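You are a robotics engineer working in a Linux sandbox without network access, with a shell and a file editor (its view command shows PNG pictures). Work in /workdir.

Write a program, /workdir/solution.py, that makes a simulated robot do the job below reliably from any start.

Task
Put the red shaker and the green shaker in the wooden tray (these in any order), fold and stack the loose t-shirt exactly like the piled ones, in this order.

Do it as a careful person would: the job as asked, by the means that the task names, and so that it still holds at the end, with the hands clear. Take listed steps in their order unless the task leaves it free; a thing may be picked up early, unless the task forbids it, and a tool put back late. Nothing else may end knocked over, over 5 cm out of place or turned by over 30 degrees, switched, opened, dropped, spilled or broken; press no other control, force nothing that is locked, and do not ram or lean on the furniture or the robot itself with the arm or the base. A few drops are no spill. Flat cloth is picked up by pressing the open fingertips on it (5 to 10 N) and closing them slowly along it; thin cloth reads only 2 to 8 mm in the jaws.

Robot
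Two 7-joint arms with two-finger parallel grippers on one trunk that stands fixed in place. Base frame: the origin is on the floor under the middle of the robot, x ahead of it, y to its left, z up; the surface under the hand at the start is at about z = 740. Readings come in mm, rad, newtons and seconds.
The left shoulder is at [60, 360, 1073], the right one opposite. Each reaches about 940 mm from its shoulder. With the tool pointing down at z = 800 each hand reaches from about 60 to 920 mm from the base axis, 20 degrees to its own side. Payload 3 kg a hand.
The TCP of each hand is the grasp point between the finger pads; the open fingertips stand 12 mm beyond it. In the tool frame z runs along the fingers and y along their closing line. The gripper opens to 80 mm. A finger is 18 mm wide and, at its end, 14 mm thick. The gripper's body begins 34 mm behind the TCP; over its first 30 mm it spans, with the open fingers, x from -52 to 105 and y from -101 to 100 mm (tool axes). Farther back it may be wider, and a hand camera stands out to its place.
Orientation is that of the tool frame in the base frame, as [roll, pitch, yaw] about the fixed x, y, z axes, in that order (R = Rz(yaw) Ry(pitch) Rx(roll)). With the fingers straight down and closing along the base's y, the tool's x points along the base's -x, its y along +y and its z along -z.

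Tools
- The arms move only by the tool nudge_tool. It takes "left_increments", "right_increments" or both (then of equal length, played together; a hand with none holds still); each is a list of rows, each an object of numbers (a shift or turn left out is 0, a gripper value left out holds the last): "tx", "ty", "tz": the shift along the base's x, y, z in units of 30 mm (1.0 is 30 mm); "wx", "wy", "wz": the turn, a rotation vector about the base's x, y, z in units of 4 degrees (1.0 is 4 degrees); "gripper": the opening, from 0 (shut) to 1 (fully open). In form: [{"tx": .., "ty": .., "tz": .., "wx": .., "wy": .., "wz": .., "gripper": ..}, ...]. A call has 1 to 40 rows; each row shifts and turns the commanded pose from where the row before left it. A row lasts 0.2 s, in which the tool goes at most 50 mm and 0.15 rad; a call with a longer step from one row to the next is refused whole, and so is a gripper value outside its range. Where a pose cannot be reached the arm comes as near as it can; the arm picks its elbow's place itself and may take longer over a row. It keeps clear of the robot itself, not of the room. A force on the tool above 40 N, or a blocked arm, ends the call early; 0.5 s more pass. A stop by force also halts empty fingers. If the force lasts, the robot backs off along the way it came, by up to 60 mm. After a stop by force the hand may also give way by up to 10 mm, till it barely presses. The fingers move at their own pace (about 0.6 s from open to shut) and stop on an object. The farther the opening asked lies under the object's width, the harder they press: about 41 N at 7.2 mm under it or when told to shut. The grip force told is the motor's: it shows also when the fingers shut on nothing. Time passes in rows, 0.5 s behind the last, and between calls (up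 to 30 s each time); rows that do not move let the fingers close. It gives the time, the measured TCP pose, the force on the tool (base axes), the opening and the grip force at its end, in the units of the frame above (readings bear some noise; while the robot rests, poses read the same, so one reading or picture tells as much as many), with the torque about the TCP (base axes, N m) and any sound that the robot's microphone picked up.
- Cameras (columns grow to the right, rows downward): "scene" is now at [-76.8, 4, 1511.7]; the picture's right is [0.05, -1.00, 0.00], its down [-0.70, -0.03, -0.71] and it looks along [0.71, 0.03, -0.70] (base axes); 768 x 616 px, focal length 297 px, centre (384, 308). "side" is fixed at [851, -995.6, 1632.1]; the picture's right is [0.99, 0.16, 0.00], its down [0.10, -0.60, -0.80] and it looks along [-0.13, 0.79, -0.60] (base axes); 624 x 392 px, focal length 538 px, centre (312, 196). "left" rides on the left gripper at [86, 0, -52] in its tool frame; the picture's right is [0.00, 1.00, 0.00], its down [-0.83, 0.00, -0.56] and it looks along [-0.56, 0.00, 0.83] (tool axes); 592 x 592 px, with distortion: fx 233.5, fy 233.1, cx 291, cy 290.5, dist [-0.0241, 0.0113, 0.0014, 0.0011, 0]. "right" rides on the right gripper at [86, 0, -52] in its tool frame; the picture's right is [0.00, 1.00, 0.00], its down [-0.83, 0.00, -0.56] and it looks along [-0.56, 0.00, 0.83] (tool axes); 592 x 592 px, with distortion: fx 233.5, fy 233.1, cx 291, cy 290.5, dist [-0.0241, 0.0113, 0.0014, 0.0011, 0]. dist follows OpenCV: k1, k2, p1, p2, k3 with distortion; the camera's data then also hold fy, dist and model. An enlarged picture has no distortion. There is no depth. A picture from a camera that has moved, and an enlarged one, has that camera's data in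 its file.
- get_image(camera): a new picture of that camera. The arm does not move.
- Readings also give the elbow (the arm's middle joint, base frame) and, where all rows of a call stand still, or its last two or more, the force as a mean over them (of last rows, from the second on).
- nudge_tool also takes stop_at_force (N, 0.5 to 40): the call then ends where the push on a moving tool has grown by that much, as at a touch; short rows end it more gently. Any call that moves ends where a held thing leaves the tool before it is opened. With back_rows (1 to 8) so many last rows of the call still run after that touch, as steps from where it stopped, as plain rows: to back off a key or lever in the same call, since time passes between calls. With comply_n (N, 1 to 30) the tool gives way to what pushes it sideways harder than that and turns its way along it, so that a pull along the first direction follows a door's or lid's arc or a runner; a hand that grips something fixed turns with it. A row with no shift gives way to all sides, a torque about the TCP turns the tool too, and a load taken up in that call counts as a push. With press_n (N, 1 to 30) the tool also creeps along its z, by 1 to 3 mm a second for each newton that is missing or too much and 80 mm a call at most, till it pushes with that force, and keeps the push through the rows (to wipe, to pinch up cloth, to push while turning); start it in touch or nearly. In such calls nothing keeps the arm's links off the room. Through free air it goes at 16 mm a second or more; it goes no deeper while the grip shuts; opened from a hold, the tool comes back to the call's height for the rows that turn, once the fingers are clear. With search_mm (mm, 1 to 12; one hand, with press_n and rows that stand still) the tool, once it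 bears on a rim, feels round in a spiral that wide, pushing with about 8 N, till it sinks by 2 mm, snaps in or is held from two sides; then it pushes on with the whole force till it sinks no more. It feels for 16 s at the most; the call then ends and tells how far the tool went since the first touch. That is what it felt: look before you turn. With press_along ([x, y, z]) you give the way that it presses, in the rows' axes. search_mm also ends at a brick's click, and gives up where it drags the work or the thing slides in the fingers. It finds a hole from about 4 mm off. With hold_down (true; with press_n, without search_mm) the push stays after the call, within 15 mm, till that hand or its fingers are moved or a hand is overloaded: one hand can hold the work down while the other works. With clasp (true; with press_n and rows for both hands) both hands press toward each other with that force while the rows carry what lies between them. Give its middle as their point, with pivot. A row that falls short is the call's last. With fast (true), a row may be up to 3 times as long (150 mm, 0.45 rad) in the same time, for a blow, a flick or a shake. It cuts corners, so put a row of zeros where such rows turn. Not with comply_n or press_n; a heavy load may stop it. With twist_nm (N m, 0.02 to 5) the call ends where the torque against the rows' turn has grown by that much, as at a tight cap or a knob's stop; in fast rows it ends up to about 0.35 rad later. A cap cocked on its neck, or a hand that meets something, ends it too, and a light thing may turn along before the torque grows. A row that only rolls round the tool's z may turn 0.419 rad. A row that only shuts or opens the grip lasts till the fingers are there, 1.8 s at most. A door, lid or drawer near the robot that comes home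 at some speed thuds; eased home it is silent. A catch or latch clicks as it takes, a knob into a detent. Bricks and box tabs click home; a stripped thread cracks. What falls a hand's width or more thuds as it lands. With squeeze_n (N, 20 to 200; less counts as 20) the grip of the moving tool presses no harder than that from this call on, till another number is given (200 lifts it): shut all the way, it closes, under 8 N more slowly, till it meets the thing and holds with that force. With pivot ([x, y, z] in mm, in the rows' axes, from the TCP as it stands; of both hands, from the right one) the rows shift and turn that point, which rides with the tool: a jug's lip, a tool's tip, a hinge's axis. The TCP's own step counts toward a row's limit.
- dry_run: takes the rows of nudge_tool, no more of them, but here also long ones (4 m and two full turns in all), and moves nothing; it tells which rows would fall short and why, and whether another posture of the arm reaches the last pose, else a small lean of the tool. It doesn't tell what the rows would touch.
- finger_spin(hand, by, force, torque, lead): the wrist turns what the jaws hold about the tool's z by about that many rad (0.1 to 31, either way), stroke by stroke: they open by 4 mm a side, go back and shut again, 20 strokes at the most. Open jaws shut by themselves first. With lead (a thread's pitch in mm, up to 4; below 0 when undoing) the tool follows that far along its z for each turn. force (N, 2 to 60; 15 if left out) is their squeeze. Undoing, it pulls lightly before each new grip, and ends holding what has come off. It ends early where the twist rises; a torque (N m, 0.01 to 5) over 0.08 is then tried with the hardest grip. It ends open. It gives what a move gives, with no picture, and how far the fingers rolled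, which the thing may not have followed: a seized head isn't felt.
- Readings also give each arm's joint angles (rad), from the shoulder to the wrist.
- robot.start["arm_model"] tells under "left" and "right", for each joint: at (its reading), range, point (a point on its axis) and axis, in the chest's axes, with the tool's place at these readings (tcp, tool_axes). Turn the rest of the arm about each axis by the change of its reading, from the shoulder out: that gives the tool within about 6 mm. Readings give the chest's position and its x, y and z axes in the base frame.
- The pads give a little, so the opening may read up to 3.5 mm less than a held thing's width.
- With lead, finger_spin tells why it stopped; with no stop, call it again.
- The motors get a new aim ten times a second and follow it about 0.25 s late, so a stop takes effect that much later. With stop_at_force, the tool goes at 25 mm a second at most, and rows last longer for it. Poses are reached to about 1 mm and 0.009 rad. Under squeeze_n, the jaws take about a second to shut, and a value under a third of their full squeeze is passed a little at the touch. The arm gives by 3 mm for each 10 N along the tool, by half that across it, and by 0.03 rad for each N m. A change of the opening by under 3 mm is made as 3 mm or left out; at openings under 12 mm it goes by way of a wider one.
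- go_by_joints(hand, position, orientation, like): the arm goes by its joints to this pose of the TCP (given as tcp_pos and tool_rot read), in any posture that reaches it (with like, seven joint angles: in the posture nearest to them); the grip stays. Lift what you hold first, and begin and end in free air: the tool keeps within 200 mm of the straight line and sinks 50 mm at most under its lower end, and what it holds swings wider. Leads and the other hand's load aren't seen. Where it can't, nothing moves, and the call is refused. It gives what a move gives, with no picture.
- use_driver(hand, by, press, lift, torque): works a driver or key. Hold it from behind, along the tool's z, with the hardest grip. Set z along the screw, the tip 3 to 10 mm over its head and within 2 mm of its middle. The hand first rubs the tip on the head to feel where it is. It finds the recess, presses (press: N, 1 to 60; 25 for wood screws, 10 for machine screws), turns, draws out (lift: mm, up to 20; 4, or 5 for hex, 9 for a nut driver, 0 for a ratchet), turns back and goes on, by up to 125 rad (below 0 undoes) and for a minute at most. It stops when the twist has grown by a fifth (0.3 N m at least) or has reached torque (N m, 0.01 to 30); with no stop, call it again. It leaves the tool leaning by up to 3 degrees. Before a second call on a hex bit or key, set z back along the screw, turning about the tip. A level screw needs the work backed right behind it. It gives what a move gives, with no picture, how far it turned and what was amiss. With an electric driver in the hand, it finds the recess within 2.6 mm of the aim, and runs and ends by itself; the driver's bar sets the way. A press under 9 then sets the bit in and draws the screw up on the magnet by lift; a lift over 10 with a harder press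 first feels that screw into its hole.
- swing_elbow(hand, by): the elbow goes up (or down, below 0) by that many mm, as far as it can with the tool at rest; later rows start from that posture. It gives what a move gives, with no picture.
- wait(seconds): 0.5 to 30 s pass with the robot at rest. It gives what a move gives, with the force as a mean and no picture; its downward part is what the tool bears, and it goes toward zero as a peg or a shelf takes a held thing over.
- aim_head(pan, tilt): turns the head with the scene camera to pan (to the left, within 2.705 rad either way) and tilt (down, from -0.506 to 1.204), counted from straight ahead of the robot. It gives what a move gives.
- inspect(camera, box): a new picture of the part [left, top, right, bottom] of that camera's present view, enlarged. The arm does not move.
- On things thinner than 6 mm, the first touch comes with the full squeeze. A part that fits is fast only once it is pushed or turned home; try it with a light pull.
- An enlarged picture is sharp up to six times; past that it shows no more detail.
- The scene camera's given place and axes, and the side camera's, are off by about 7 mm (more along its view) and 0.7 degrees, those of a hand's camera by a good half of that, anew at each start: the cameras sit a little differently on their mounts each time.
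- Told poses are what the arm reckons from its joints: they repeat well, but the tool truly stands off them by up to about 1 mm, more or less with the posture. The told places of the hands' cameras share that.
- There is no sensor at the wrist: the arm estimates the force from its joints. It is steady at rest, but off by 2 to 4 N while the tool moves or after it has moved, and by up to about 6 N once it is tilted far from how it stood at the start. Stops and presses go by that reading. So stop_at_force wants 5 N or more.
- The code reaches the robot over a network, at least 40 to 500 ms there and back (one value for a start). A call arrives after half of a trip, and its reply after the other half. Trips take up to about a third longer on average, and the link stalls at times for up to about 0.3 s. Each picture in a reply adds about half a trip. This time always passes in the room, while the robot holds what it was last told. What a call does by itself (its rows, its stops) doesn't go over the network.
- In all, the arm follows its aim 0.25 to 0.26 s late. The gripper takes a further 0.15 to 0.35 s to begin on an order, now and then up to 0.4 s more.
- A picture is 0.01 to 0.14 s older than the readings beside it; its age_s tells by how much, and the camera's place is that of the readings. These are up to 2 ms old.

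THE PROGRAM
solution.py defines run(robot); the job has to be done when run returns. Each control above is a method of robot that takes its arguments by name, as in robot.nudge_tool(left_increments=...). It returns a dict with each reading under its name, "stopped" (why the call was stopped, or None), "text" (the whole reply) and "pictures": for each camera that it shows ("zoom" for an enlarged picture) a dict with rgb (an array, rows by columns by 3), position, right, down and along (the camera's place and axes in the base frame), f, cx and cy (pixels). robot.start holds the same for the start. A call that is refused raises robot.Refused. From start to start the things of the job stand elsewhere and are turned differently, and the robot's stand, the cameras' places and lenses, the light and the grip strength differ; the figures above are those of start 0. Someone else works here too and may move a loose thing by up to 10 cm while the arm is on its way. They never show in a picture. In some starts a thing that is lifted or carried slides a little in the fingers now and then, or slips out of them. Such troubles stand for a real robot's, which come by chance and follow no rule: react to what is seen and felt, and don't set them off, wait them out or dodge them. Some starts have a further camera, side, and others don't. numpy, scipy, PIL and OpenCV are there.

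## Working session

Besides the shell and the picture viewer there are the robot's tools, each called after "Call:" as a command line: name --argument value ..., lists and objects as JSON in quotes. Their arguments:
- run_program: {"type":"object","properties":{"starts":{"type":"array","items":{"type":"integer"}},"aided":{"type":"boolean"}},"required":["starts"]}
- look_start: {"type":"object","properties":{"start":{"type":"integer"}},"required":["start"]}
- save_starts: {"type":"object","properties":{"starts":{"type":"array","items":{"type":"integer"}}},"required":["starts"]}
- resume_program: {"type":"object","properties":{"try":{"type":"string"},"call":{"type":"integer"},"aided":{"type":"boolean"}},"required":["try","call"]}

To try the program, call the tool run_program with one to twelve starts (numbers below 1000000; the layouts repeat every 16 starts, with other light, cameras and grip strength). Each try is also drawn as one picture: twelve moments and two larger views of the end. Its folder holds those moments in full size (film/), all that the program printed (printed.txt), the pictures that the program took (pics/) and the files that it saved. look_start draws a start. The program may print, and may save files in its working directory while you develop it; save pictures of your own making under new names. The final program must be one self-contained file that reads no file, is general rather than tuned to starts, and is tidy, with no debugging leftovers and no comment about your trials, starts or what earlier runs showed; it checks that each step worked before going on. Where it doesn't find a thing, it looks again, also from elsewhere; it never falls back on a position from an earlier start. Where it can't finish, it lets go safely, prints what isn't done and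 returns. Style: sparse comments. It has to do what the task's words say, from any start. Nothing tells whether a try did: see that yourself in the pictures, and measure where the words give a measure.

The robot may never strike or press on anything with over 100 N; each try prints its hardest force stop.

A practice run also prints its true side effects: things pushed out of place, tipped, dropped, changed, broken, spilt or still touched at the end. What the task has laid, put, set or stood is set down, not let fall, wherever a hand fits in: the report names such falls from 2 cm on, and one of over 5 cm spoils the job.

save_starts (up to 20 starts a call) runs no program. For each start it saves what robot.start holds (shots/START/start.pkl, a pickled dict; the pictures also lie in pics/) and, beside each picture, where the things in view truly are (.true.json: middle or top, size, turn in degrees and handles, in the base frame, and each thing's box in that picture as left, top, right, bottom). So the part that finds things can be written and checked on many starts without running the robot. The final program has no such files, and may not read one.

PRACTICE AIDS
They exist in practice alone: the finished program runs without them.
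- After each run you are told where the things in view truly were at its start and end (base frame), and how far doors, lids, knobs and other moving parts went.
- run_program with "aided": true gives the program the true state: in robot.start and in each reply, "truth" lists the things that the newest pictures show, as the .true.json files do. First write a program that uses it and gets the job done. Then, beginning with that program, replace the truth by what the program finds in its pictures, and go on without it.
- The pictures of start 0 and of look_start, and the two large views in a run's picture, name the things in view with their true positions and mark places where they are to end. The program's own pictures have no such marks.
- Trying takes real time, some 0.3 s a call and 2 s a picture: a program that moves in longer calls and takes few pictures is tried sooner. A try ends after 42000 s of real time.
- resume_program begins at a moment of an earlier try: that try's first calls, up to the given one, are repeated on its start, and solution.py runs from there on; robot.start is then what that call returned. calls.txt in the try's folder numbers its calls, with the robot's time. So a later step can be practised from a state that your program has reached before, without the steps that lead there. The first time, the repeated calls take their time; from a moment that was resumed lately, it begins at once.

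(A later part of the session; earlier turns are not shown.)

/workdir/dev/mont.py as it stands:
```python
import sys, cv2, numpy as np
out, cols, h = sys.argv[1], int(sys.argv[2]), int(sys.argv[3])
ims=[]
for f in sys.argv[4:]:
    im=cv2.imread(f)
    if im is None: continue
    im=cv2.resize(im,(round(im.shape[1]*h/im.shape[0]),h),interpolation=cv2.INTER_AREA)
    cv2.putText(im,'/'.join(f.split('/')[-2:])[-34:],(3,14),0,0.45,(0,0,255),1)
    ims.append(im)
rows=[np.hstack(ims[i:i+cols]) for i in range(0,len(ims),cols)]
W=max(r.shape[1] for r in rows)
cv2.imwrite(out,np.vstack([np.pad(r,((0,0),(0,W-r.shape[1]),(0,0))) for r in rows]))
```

```bash
cd /workdir; for s in 0 1 7 9 10 12; do echo == $s; grep -E 'scene|hems|stretch|lowest' runs/007_start$s/log.txt | tail -9 | cut -c1-150; done
```

```text
== 0
[101.9|335] p20 scene {'top_z': 813, 'own_corners': [[747, 167, 741], [721, 229, 741], [704, 268, 745], [786, 95, 741]], 'lies_open': 0.24, 'neck': [7
[101.9|337] p21 scene {'top_z': 813, 'own_corners': [[747, 167, 741], [721, 229, 741], [704, 268, 745], [786, 95, 741]], 'lies_open': 0.24, 'neck': [7
[123.3|766] p22 scene {'top_z': 1374, 'own_corners': [[652, 184, 1083], [546, 239, 928], [613, 280, 937], [621, 222, 1351]], 'lies_open': 0.11, 'neck'
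[123.3|777] lowest B 457.0
[128.8|949] p24 scene {'top_z': 881, 'own_corners': [[622, 144, 777], [534, 41, 743], [601, 81, 743], [601, 341, 857]], 'lies_open': 0.29, 'neck': [64
[150.3|1582] p25 scene {'top_z': 1202, 'own_corners': [[599, 184, 1034], [559, -68, 1180], [570, 105, 891], [562, 409, 1179]], 'lies_open': 0.19, 'nec
[163.2|1839] p27 scene {'top_z': 773, 'own_corners': [[669, 194, 747], [488, -40, 748], [787, 107, 741], [544, 422, 749]], 'lies_open': 0.58, 'neck': 
[187.5|2262] p28 scene {'top_z': 1267, 'own_corners': [[560, 328, 1247], [559, -5, 1258], [586, 285, 1118], [518, 365, 926]], 'lies_open': 0.16, 'neck
[198.6|2433] p30 scene {'top_z': 794, 'own_corners': [[454, 306, 746], [465, 2, 754], [604, 276, 775], [567, 370, 741]], 'lies_open': 0.35, 'neck': [5
== 1
[72.2|248] p16 scene {'top_z': 813, 'own_corners': [[668, 172, 741], [650, 236, 741], [638, 277, 745], [699, 95, 741]], 'lies_open': 0.24, 'neck': [68
[105.3|350] p21 scene {'top_z': 813, 'own_corners': [[668, 172, 741], [650, 236, 741], [638, 277, 745], [699, 95, 741]], 'lies_open': 0.24, 'neck': [6
[105.3|352] p22 scene {'top_z': 813, 'own_corners': [[668, 172, 741], [650, 236, 741], [638, 277, 745], [699, 95, 741]], 'lies_open': 0.24, 'neck': [6
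[140.8|1298] p23 scene {'top_z': 1279, 'own_corners': [[596, 45, 992], [564, 293, 929], [577, 295, 1234], [582, 107, 1249]], 'lies_open': 0.15, 'neck'
[145.6|1439] p25 scene {'top_z': 1276, 'own_corners': [[559, 35, 986], [542, 306, 931], [576, 348, 1234], [582, 52, 1248]], 'lies_open': 0.11, 'neck':
[157.8|1691] p27 scene {'top_z': 781, 'own_corners': [[682, 42, 742], [741, 309, 754], [467, 334, 750], [485, 54, 745]], 'lies_open': 0.54, 'neck': [5
[182.7|2183] p28 scene {'top_z': 1268, 'own_corners': [[559, 8, 1252], [561, 315, 1256], [606, 334, 909], [602, 12, 945]], 'lies_open': 0.12, 'neck': 
[185.5|2234] right told [ 800.     13.5  1202.1     1.57    0.36    0.18] found [-18.6    0.     2.3    0.    -0.03  -0.01]  ['ow 6 (row 6: the arm is
[195.4|2371] p30 scene {'top_z': 785, 'own_corners': [[491, 23, 756], [493, 314, 750], [752, 347, 745], [718, 8, 757]], 'lies_open': 0.62, 'neck': [77
== 7
[114.6|370] p22 scene {'top_z': 813, 'own_corners': [[773, 147, 741], [746, 208, 741], [728, 246, 745], [814, 75, 741]], 'lies_open': 0.24, 'neck': [7
[114.6|374] p23 scene {'top_z': 813, 'own_corners': [[773, 147, 741], [746, 208, 741], [728, 246, 745], [814, 75, 741]], 'lies_open': 0.24, 'neck': [7
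[131.4|712] p24 scene {'top_z': 1371, 'own_corners': [[646, 167, 1082], [550, 198, 928], [621, 248, 939], [637, 195, 1330]], 'lies_open': 0.11, 'neck'
[131.4|729] lowest B 457.0
[137.7|918] p26 scene {'top_z': 879, 'own_corners': [[633, 143, 759], [536, 22, 742], [608, 58, 741], [617, 317, 835]], 'lies_open': 0.27, 'neck': [64
[162.2|1626] p27 scene {'top_z': 1202, 'own_corners': [[563, 127, 1054], [561, -67, 1171], [574, 101, 871], [578, 362, 1156]], 'lies_open': 0.16, 'nec
[179.3|1987] p29 scene {'top_z': 786, 'own_corners': [[620, 127, 746], [487, -54, 752], [775, 100, 741], [546, 360, 755]], 'lies_open': 0.59, 'neck': 
[208.4|2542] p30 scene {'top_z': 1267, 'own_corners': [[560, 303, 1249], [556, 9, 1248], [504, 64, 903], [578, 340, 919]], 'lies_open': 0.14, 'neck': 
[222.2|2703] p32 scene {'top_z': 773, 'own_corners': [[432, 276, 733], [459, 15, 742], [695, 51, 741], [699, 349, 748]], 'lies_open': 0.7, 'neck': [79
== 9
[103.8|342] p20 scene {'top_z': 813, 'own_corners': [[714, 131, 741], [699, 196, 741], [689, 237, 745], [740, 53, 741]], 'lies_open': 0.23, 'neck': [7
[103.8|345] p21 scene {'top_z': 813, 'own_corners': [[714, 131, 741], [699, 196, 741], [689, 237, 745], [740, 53, 741]], 'lies_open': 0.23, 'neck': [7
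[118.2|636] p22 scene {'top_z': 1369, 'own_corners': [[665, 221, 1210], [608, 187, 1291], [688, 157, 1011], [560, 155, 956]], 'lies_open': 0.11, 'neck
[118.2|645] lowest D 429.0
[124.1|772] p24 scene {'top_z': 849, 'own_corners': [[620, 224, 742], [594, 290, 754], [665, 8, 741], [517, -49, 741]], 'lies_open': 0.35, 'neck': [63
[145.9|1380] p25 scene {'top_z': 1204, 'own_corners': [[569, 220, 1054], [543, 363, 1107], [595, 249, 872], [558, -108, 1171]], 'lies_open': 0.15, 'ne
[157.6|1554] p27 scene {'top_z': 780, 'own_corners': [[629, 227, 742], [567, 366, 742], [820, 250, 743], [444, -8, 747]], 'lies_open': 0.67, 'neck': [
[186.1|2063] p28 scene {'top_z': 1270, 'own_corners': [[570, 160, 1012], [561, 235, 1246], [627, 26, 1085], [494, -31, 921]], 'lies_open': 0.16, 'neck
[198.6|2234] p30 scene {'top_z': 804, 'own_corners': [[710, 154, 745], [484, 219, 744], [614, 120, 759], [576, -31, 741]], 'lies_open': 0.42, 'neck': 
== 10
[119.0|716] p23 scene {'top_z': 1345, 'own_corners': [[633, 19, 1062], [569, 126, 902], [660, 121, 907], [629, 75, 1303]], 'lies_open': 0.11, 'neck': 
[119.0|721] lowest B 483.0
[120.4|754] left told [600.   189.   893.    -1.57   0.     0.  ] found [  10.1  -232.4   383.7     0.01    0.01   -0.01]  ['w 3 (row 3: the arm is st
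[120.4|758] p25 scene {'top_z': 1290, 'own_corners': [[617, -123, 1018], [541, -61, 849], [625, -53, 851], [613, -34, 1247]], 'lies_open': 0.11, 'neck
[138.9|1240] right told [ 600.    -31.   1360.      1.57    0.      0.  ] found [  0.1  -3.8 -20.9  -0.    0.    0. ]  ['ow 15 (row 15: the arm is str
[138.9|1242] p26 scene {'top_z': 859, 'own_corners': [[609, -64, 757], [549, 56, 742], [646, 20, 741], [606, -62, 807]], 'lies_open': 0.14, 'neck': [6
[140.8|1250] p28 scene {'top_z': 859, 'own_corners': [[609, -64, 757], [549, 56, 742], [646, 20, 741], [606, -62, 807]], 'lies_open': 0.14, 'neck': [6
[142.1|1256] p29 scene {'top_z': 859, 'own_corners': [[609, -64, 757], [549, 56, 742], [646, 20, 741], [606, -62, 807]], 'lies_open': 0.14, 'neck': [6
[144.0|1264] p30 scene {'top_z': 859, 'own_corners': [[609, -64, 757], [549, 56, 742], [646, 20, 741], [606, -62, 807]], 'lies_open': 0.14, 'neck': [6
== 12
[46.4|170] p12 scene {'top_z': 813, 'own_corners': [[727, 162, 741], [718, 228, 741], [711, 270, 745], [746, 82, 741]], 'lies_open': 0.24, 'neck': [75
[78.7|277] p16 scene {'top_z': 813, 'own_corners': [[727, 162, 741], [718, 228, 741], [711, 270, 745], [746, 82, 741]], 'lies_open': 0.24, 'neck': [75
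[115.2|388] p20 scene {'top_z': 813, 'own_corners': [[727, 162, 741], [718, 228, 741], [711, 270, 745], [746, 82, 741]], 'lies_open': 0.24, 'neck': [7
[115.2|391] p21 scene {'top_z': 813, 'own_corners': [[727, 162, 741], [718, 228, 741], [711, 270, 745], [746, 82, 741]], 'lies_open': 0.24, 'neck': [7
[141.2|1051] p22 scene {'top_z': 1282, 'own_corners': [[586, 23, 988], [617, 236, 902], [554, 260, 1081], [580, 90, 1243]], 'lies_open': 0.16, 'neck':
[146.4|1222] p24 scene {'top_z': 1281, 'own_corners': [[548, 23, 984], [590, 268, 900], [561, 318, 1082], [580, 34, 1242]], 'lies_open': 0.13, 'neck':
[159.7|1482] p26 scene {'top_z': 781, 'own_corners': [[670, 7, 742], [782, 269, 743], [580, 329, 760], [487, 30, 748]], 'lies_open': 0.62, 'neck': [47
[192.2|1980] p27 scene {'top_z': 1266, 'own_corners': [[559, -18, 1252], [561, 319, 1248], [561, 322, 915], [557, 2, 933]], 'lies_open': 0.13, 'neck':
[206.3|2189] p29 scene {'top_z': 779, 'own_corners': [[425, 87, 682], [492, 318, 760], [707, 339, 741], [715, -16, 758]], 'lies_open': 0.68, 'neck': [
```

```bash
cd /workdir; python dev/mont.py tmp/m.png 4 330 runs/007_start1/p2[5-9].jpg runs/007_start1/p30.jpg runs/007_start7/p29.jpg runs/007_start7/p3[0-2].jpg runs/007_start12/p2[6-9].jpg runs/007_start0/p2[78].jpg
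```

```text
(no output)
```

View /workdir/tmp/m.png

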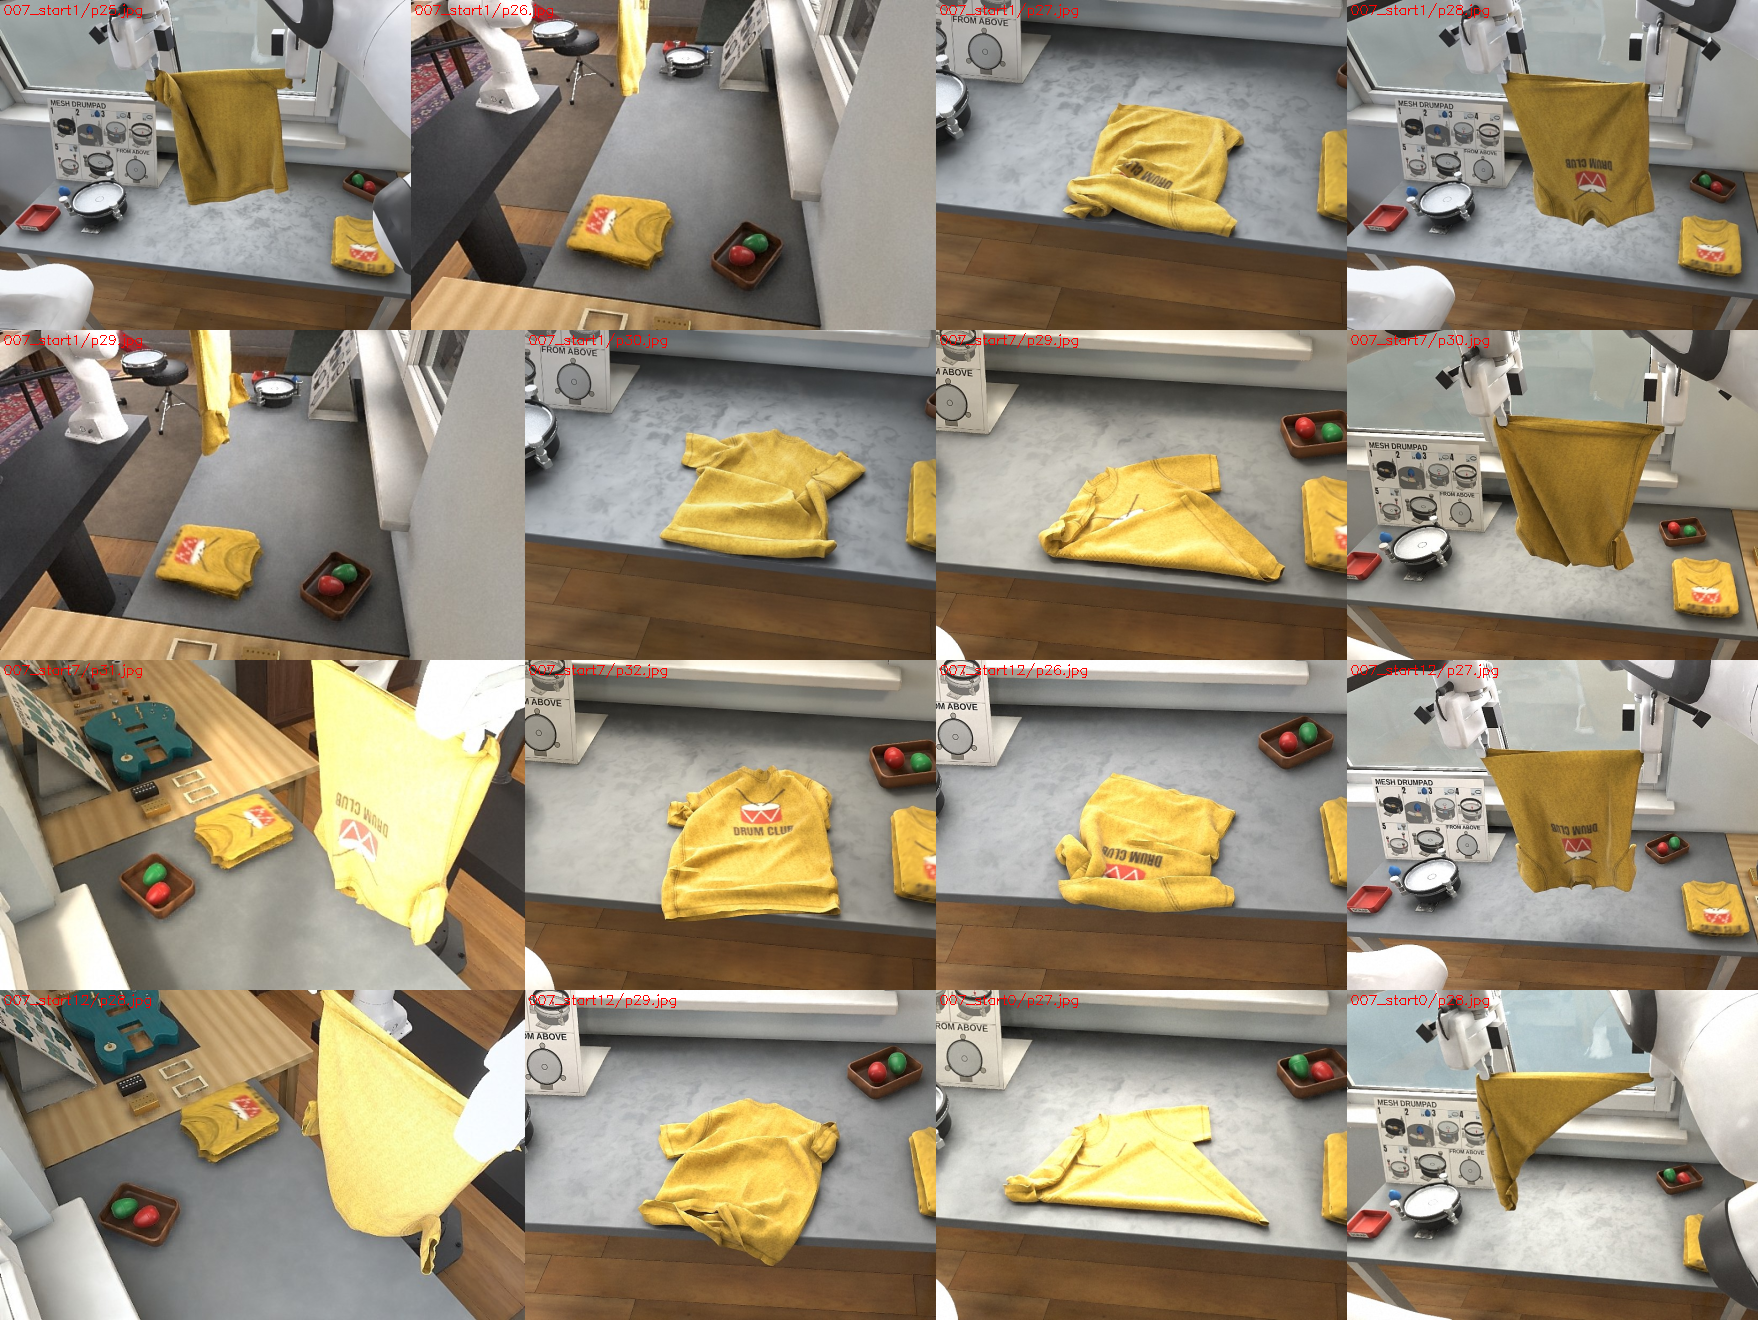

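```bash
cd /workdir; python dev/mont.py tmp/m.png 3 480 runs/017_start13/p35.jpg runs/017_start13/p41.jpg runs/017_start13/p42.jpg runs/017_start13/p47.jpg runs/014_start0/p4[1-3].jpg; ls runs/017_start13/p4*.jpg runs/014_start0/p[34]*.jpg | tr '\n' ' '; grep end runs/017_start13/log.txt | tail -1 | cut -c1-600
```

```text
runs/014_start0/p30.jpg runs/014_start0/p31.jpg runs/014_start0/p32.jpg runs/014_start0/p33.jpg runs/014_start0/p34.jpg runs/014_start0/p35.jpg runs/014_start0/p36.jpg runs/014_start0/p37.jpg runs/014_start0/p38.jpg runs/014_start0/p39.jpg runs/014_start0/p40.jpg runs/014_start0/p41.jpg runs/017_start13/p40.jpg runs/017_start13/p41.jpg runs/017_start13/p42.jpg runs/017_start13/p43.jpg runs/017_start13/p44.jpg runs/017_start13/p45.jpg runs/017_start13/p46.jpg runs/017_start13/p47.jpg runs/017_start13/p48.jpg [425.8|4038] end [{'name': 'yellow t-shirt', 'centre': [495.0, -429.0, 794.0], 'corners': [[402.0, -332.0, 806.0], [392.0, -512.0, 804.0], [584.0, -528.0, 783.0], [596.0, -327.0, 774.0]], 'top_z': 830.0}, {'name': 'folded yellow t-shirt', 'centre': [498.0, -425.0, 771.0], 'size': [189.0, 229.0, 21.0], 'yaw': -93.0}, {'name': 'folded yellow t-shirt', 'centre': [508.0, -425.0, 750.0], 'size': [189.0, 229.0, 21.0], 'yaw': -94.0}]
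```

View /workdir/tmp/m.png

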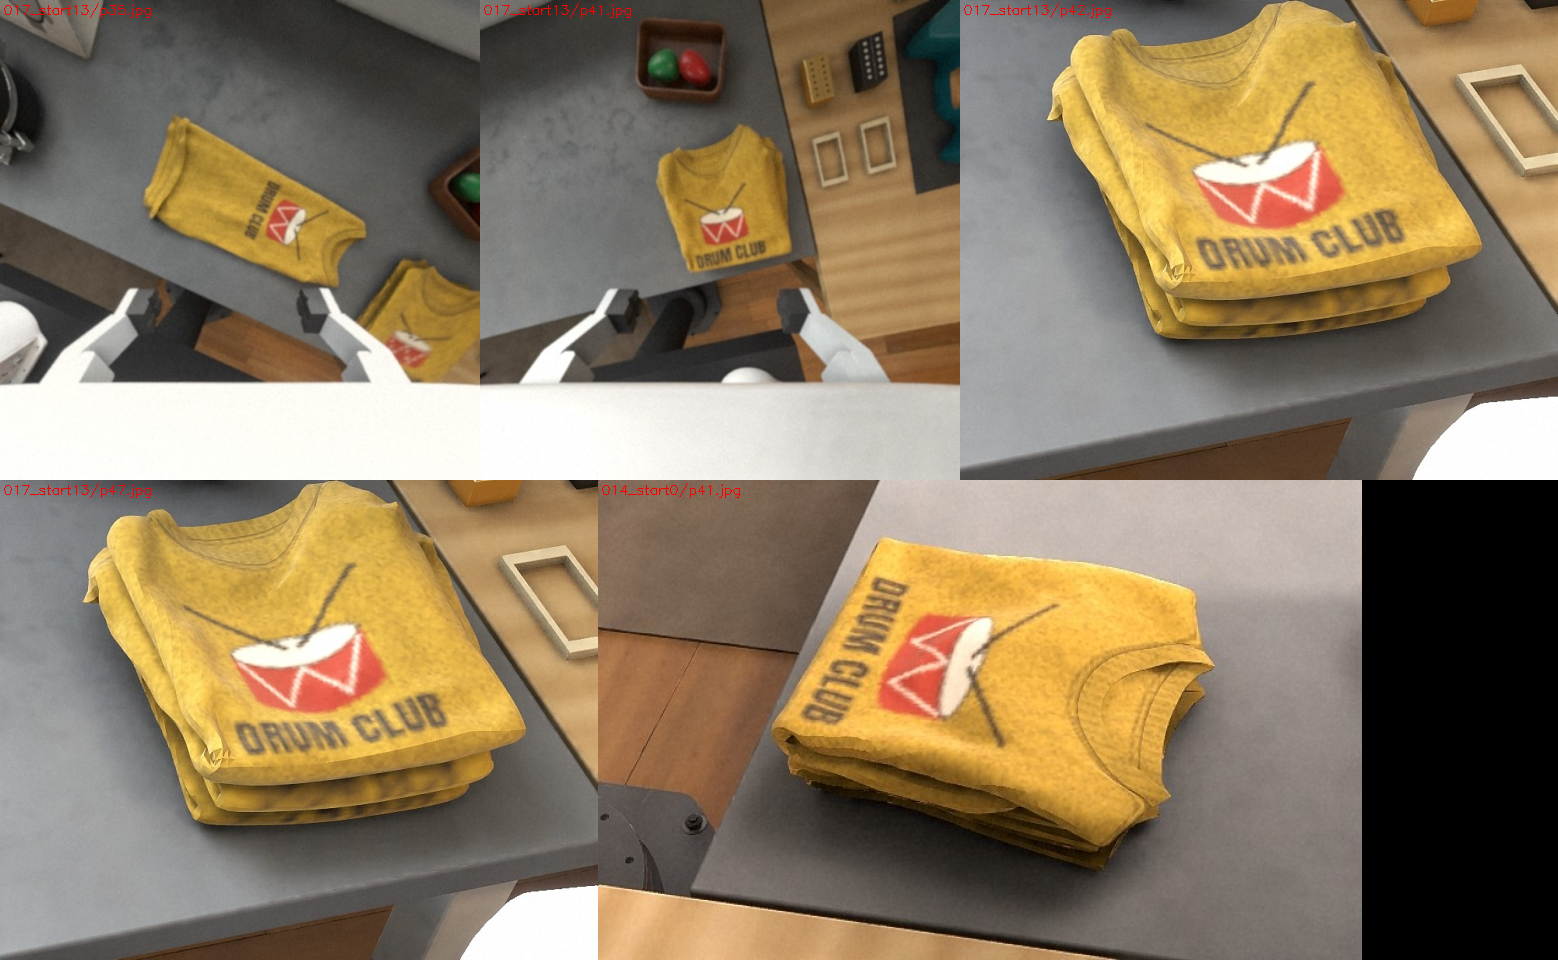

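```bash
cd /workdir; grep -l 'fast=' dev/*.py tmp/src_*/*.py runs/*/solution.py 2>/dev/null | tr '\n' ' '; echo; grep -h -B8 -A3 'fast=' runs/016_start3/solution.py | cut -c1-170 | head -40; python dev/seq.py 7 2.7 016_start4 016_start13 016_start11 016_start8 016_start14 016_start3
```

```text
(no output)
```

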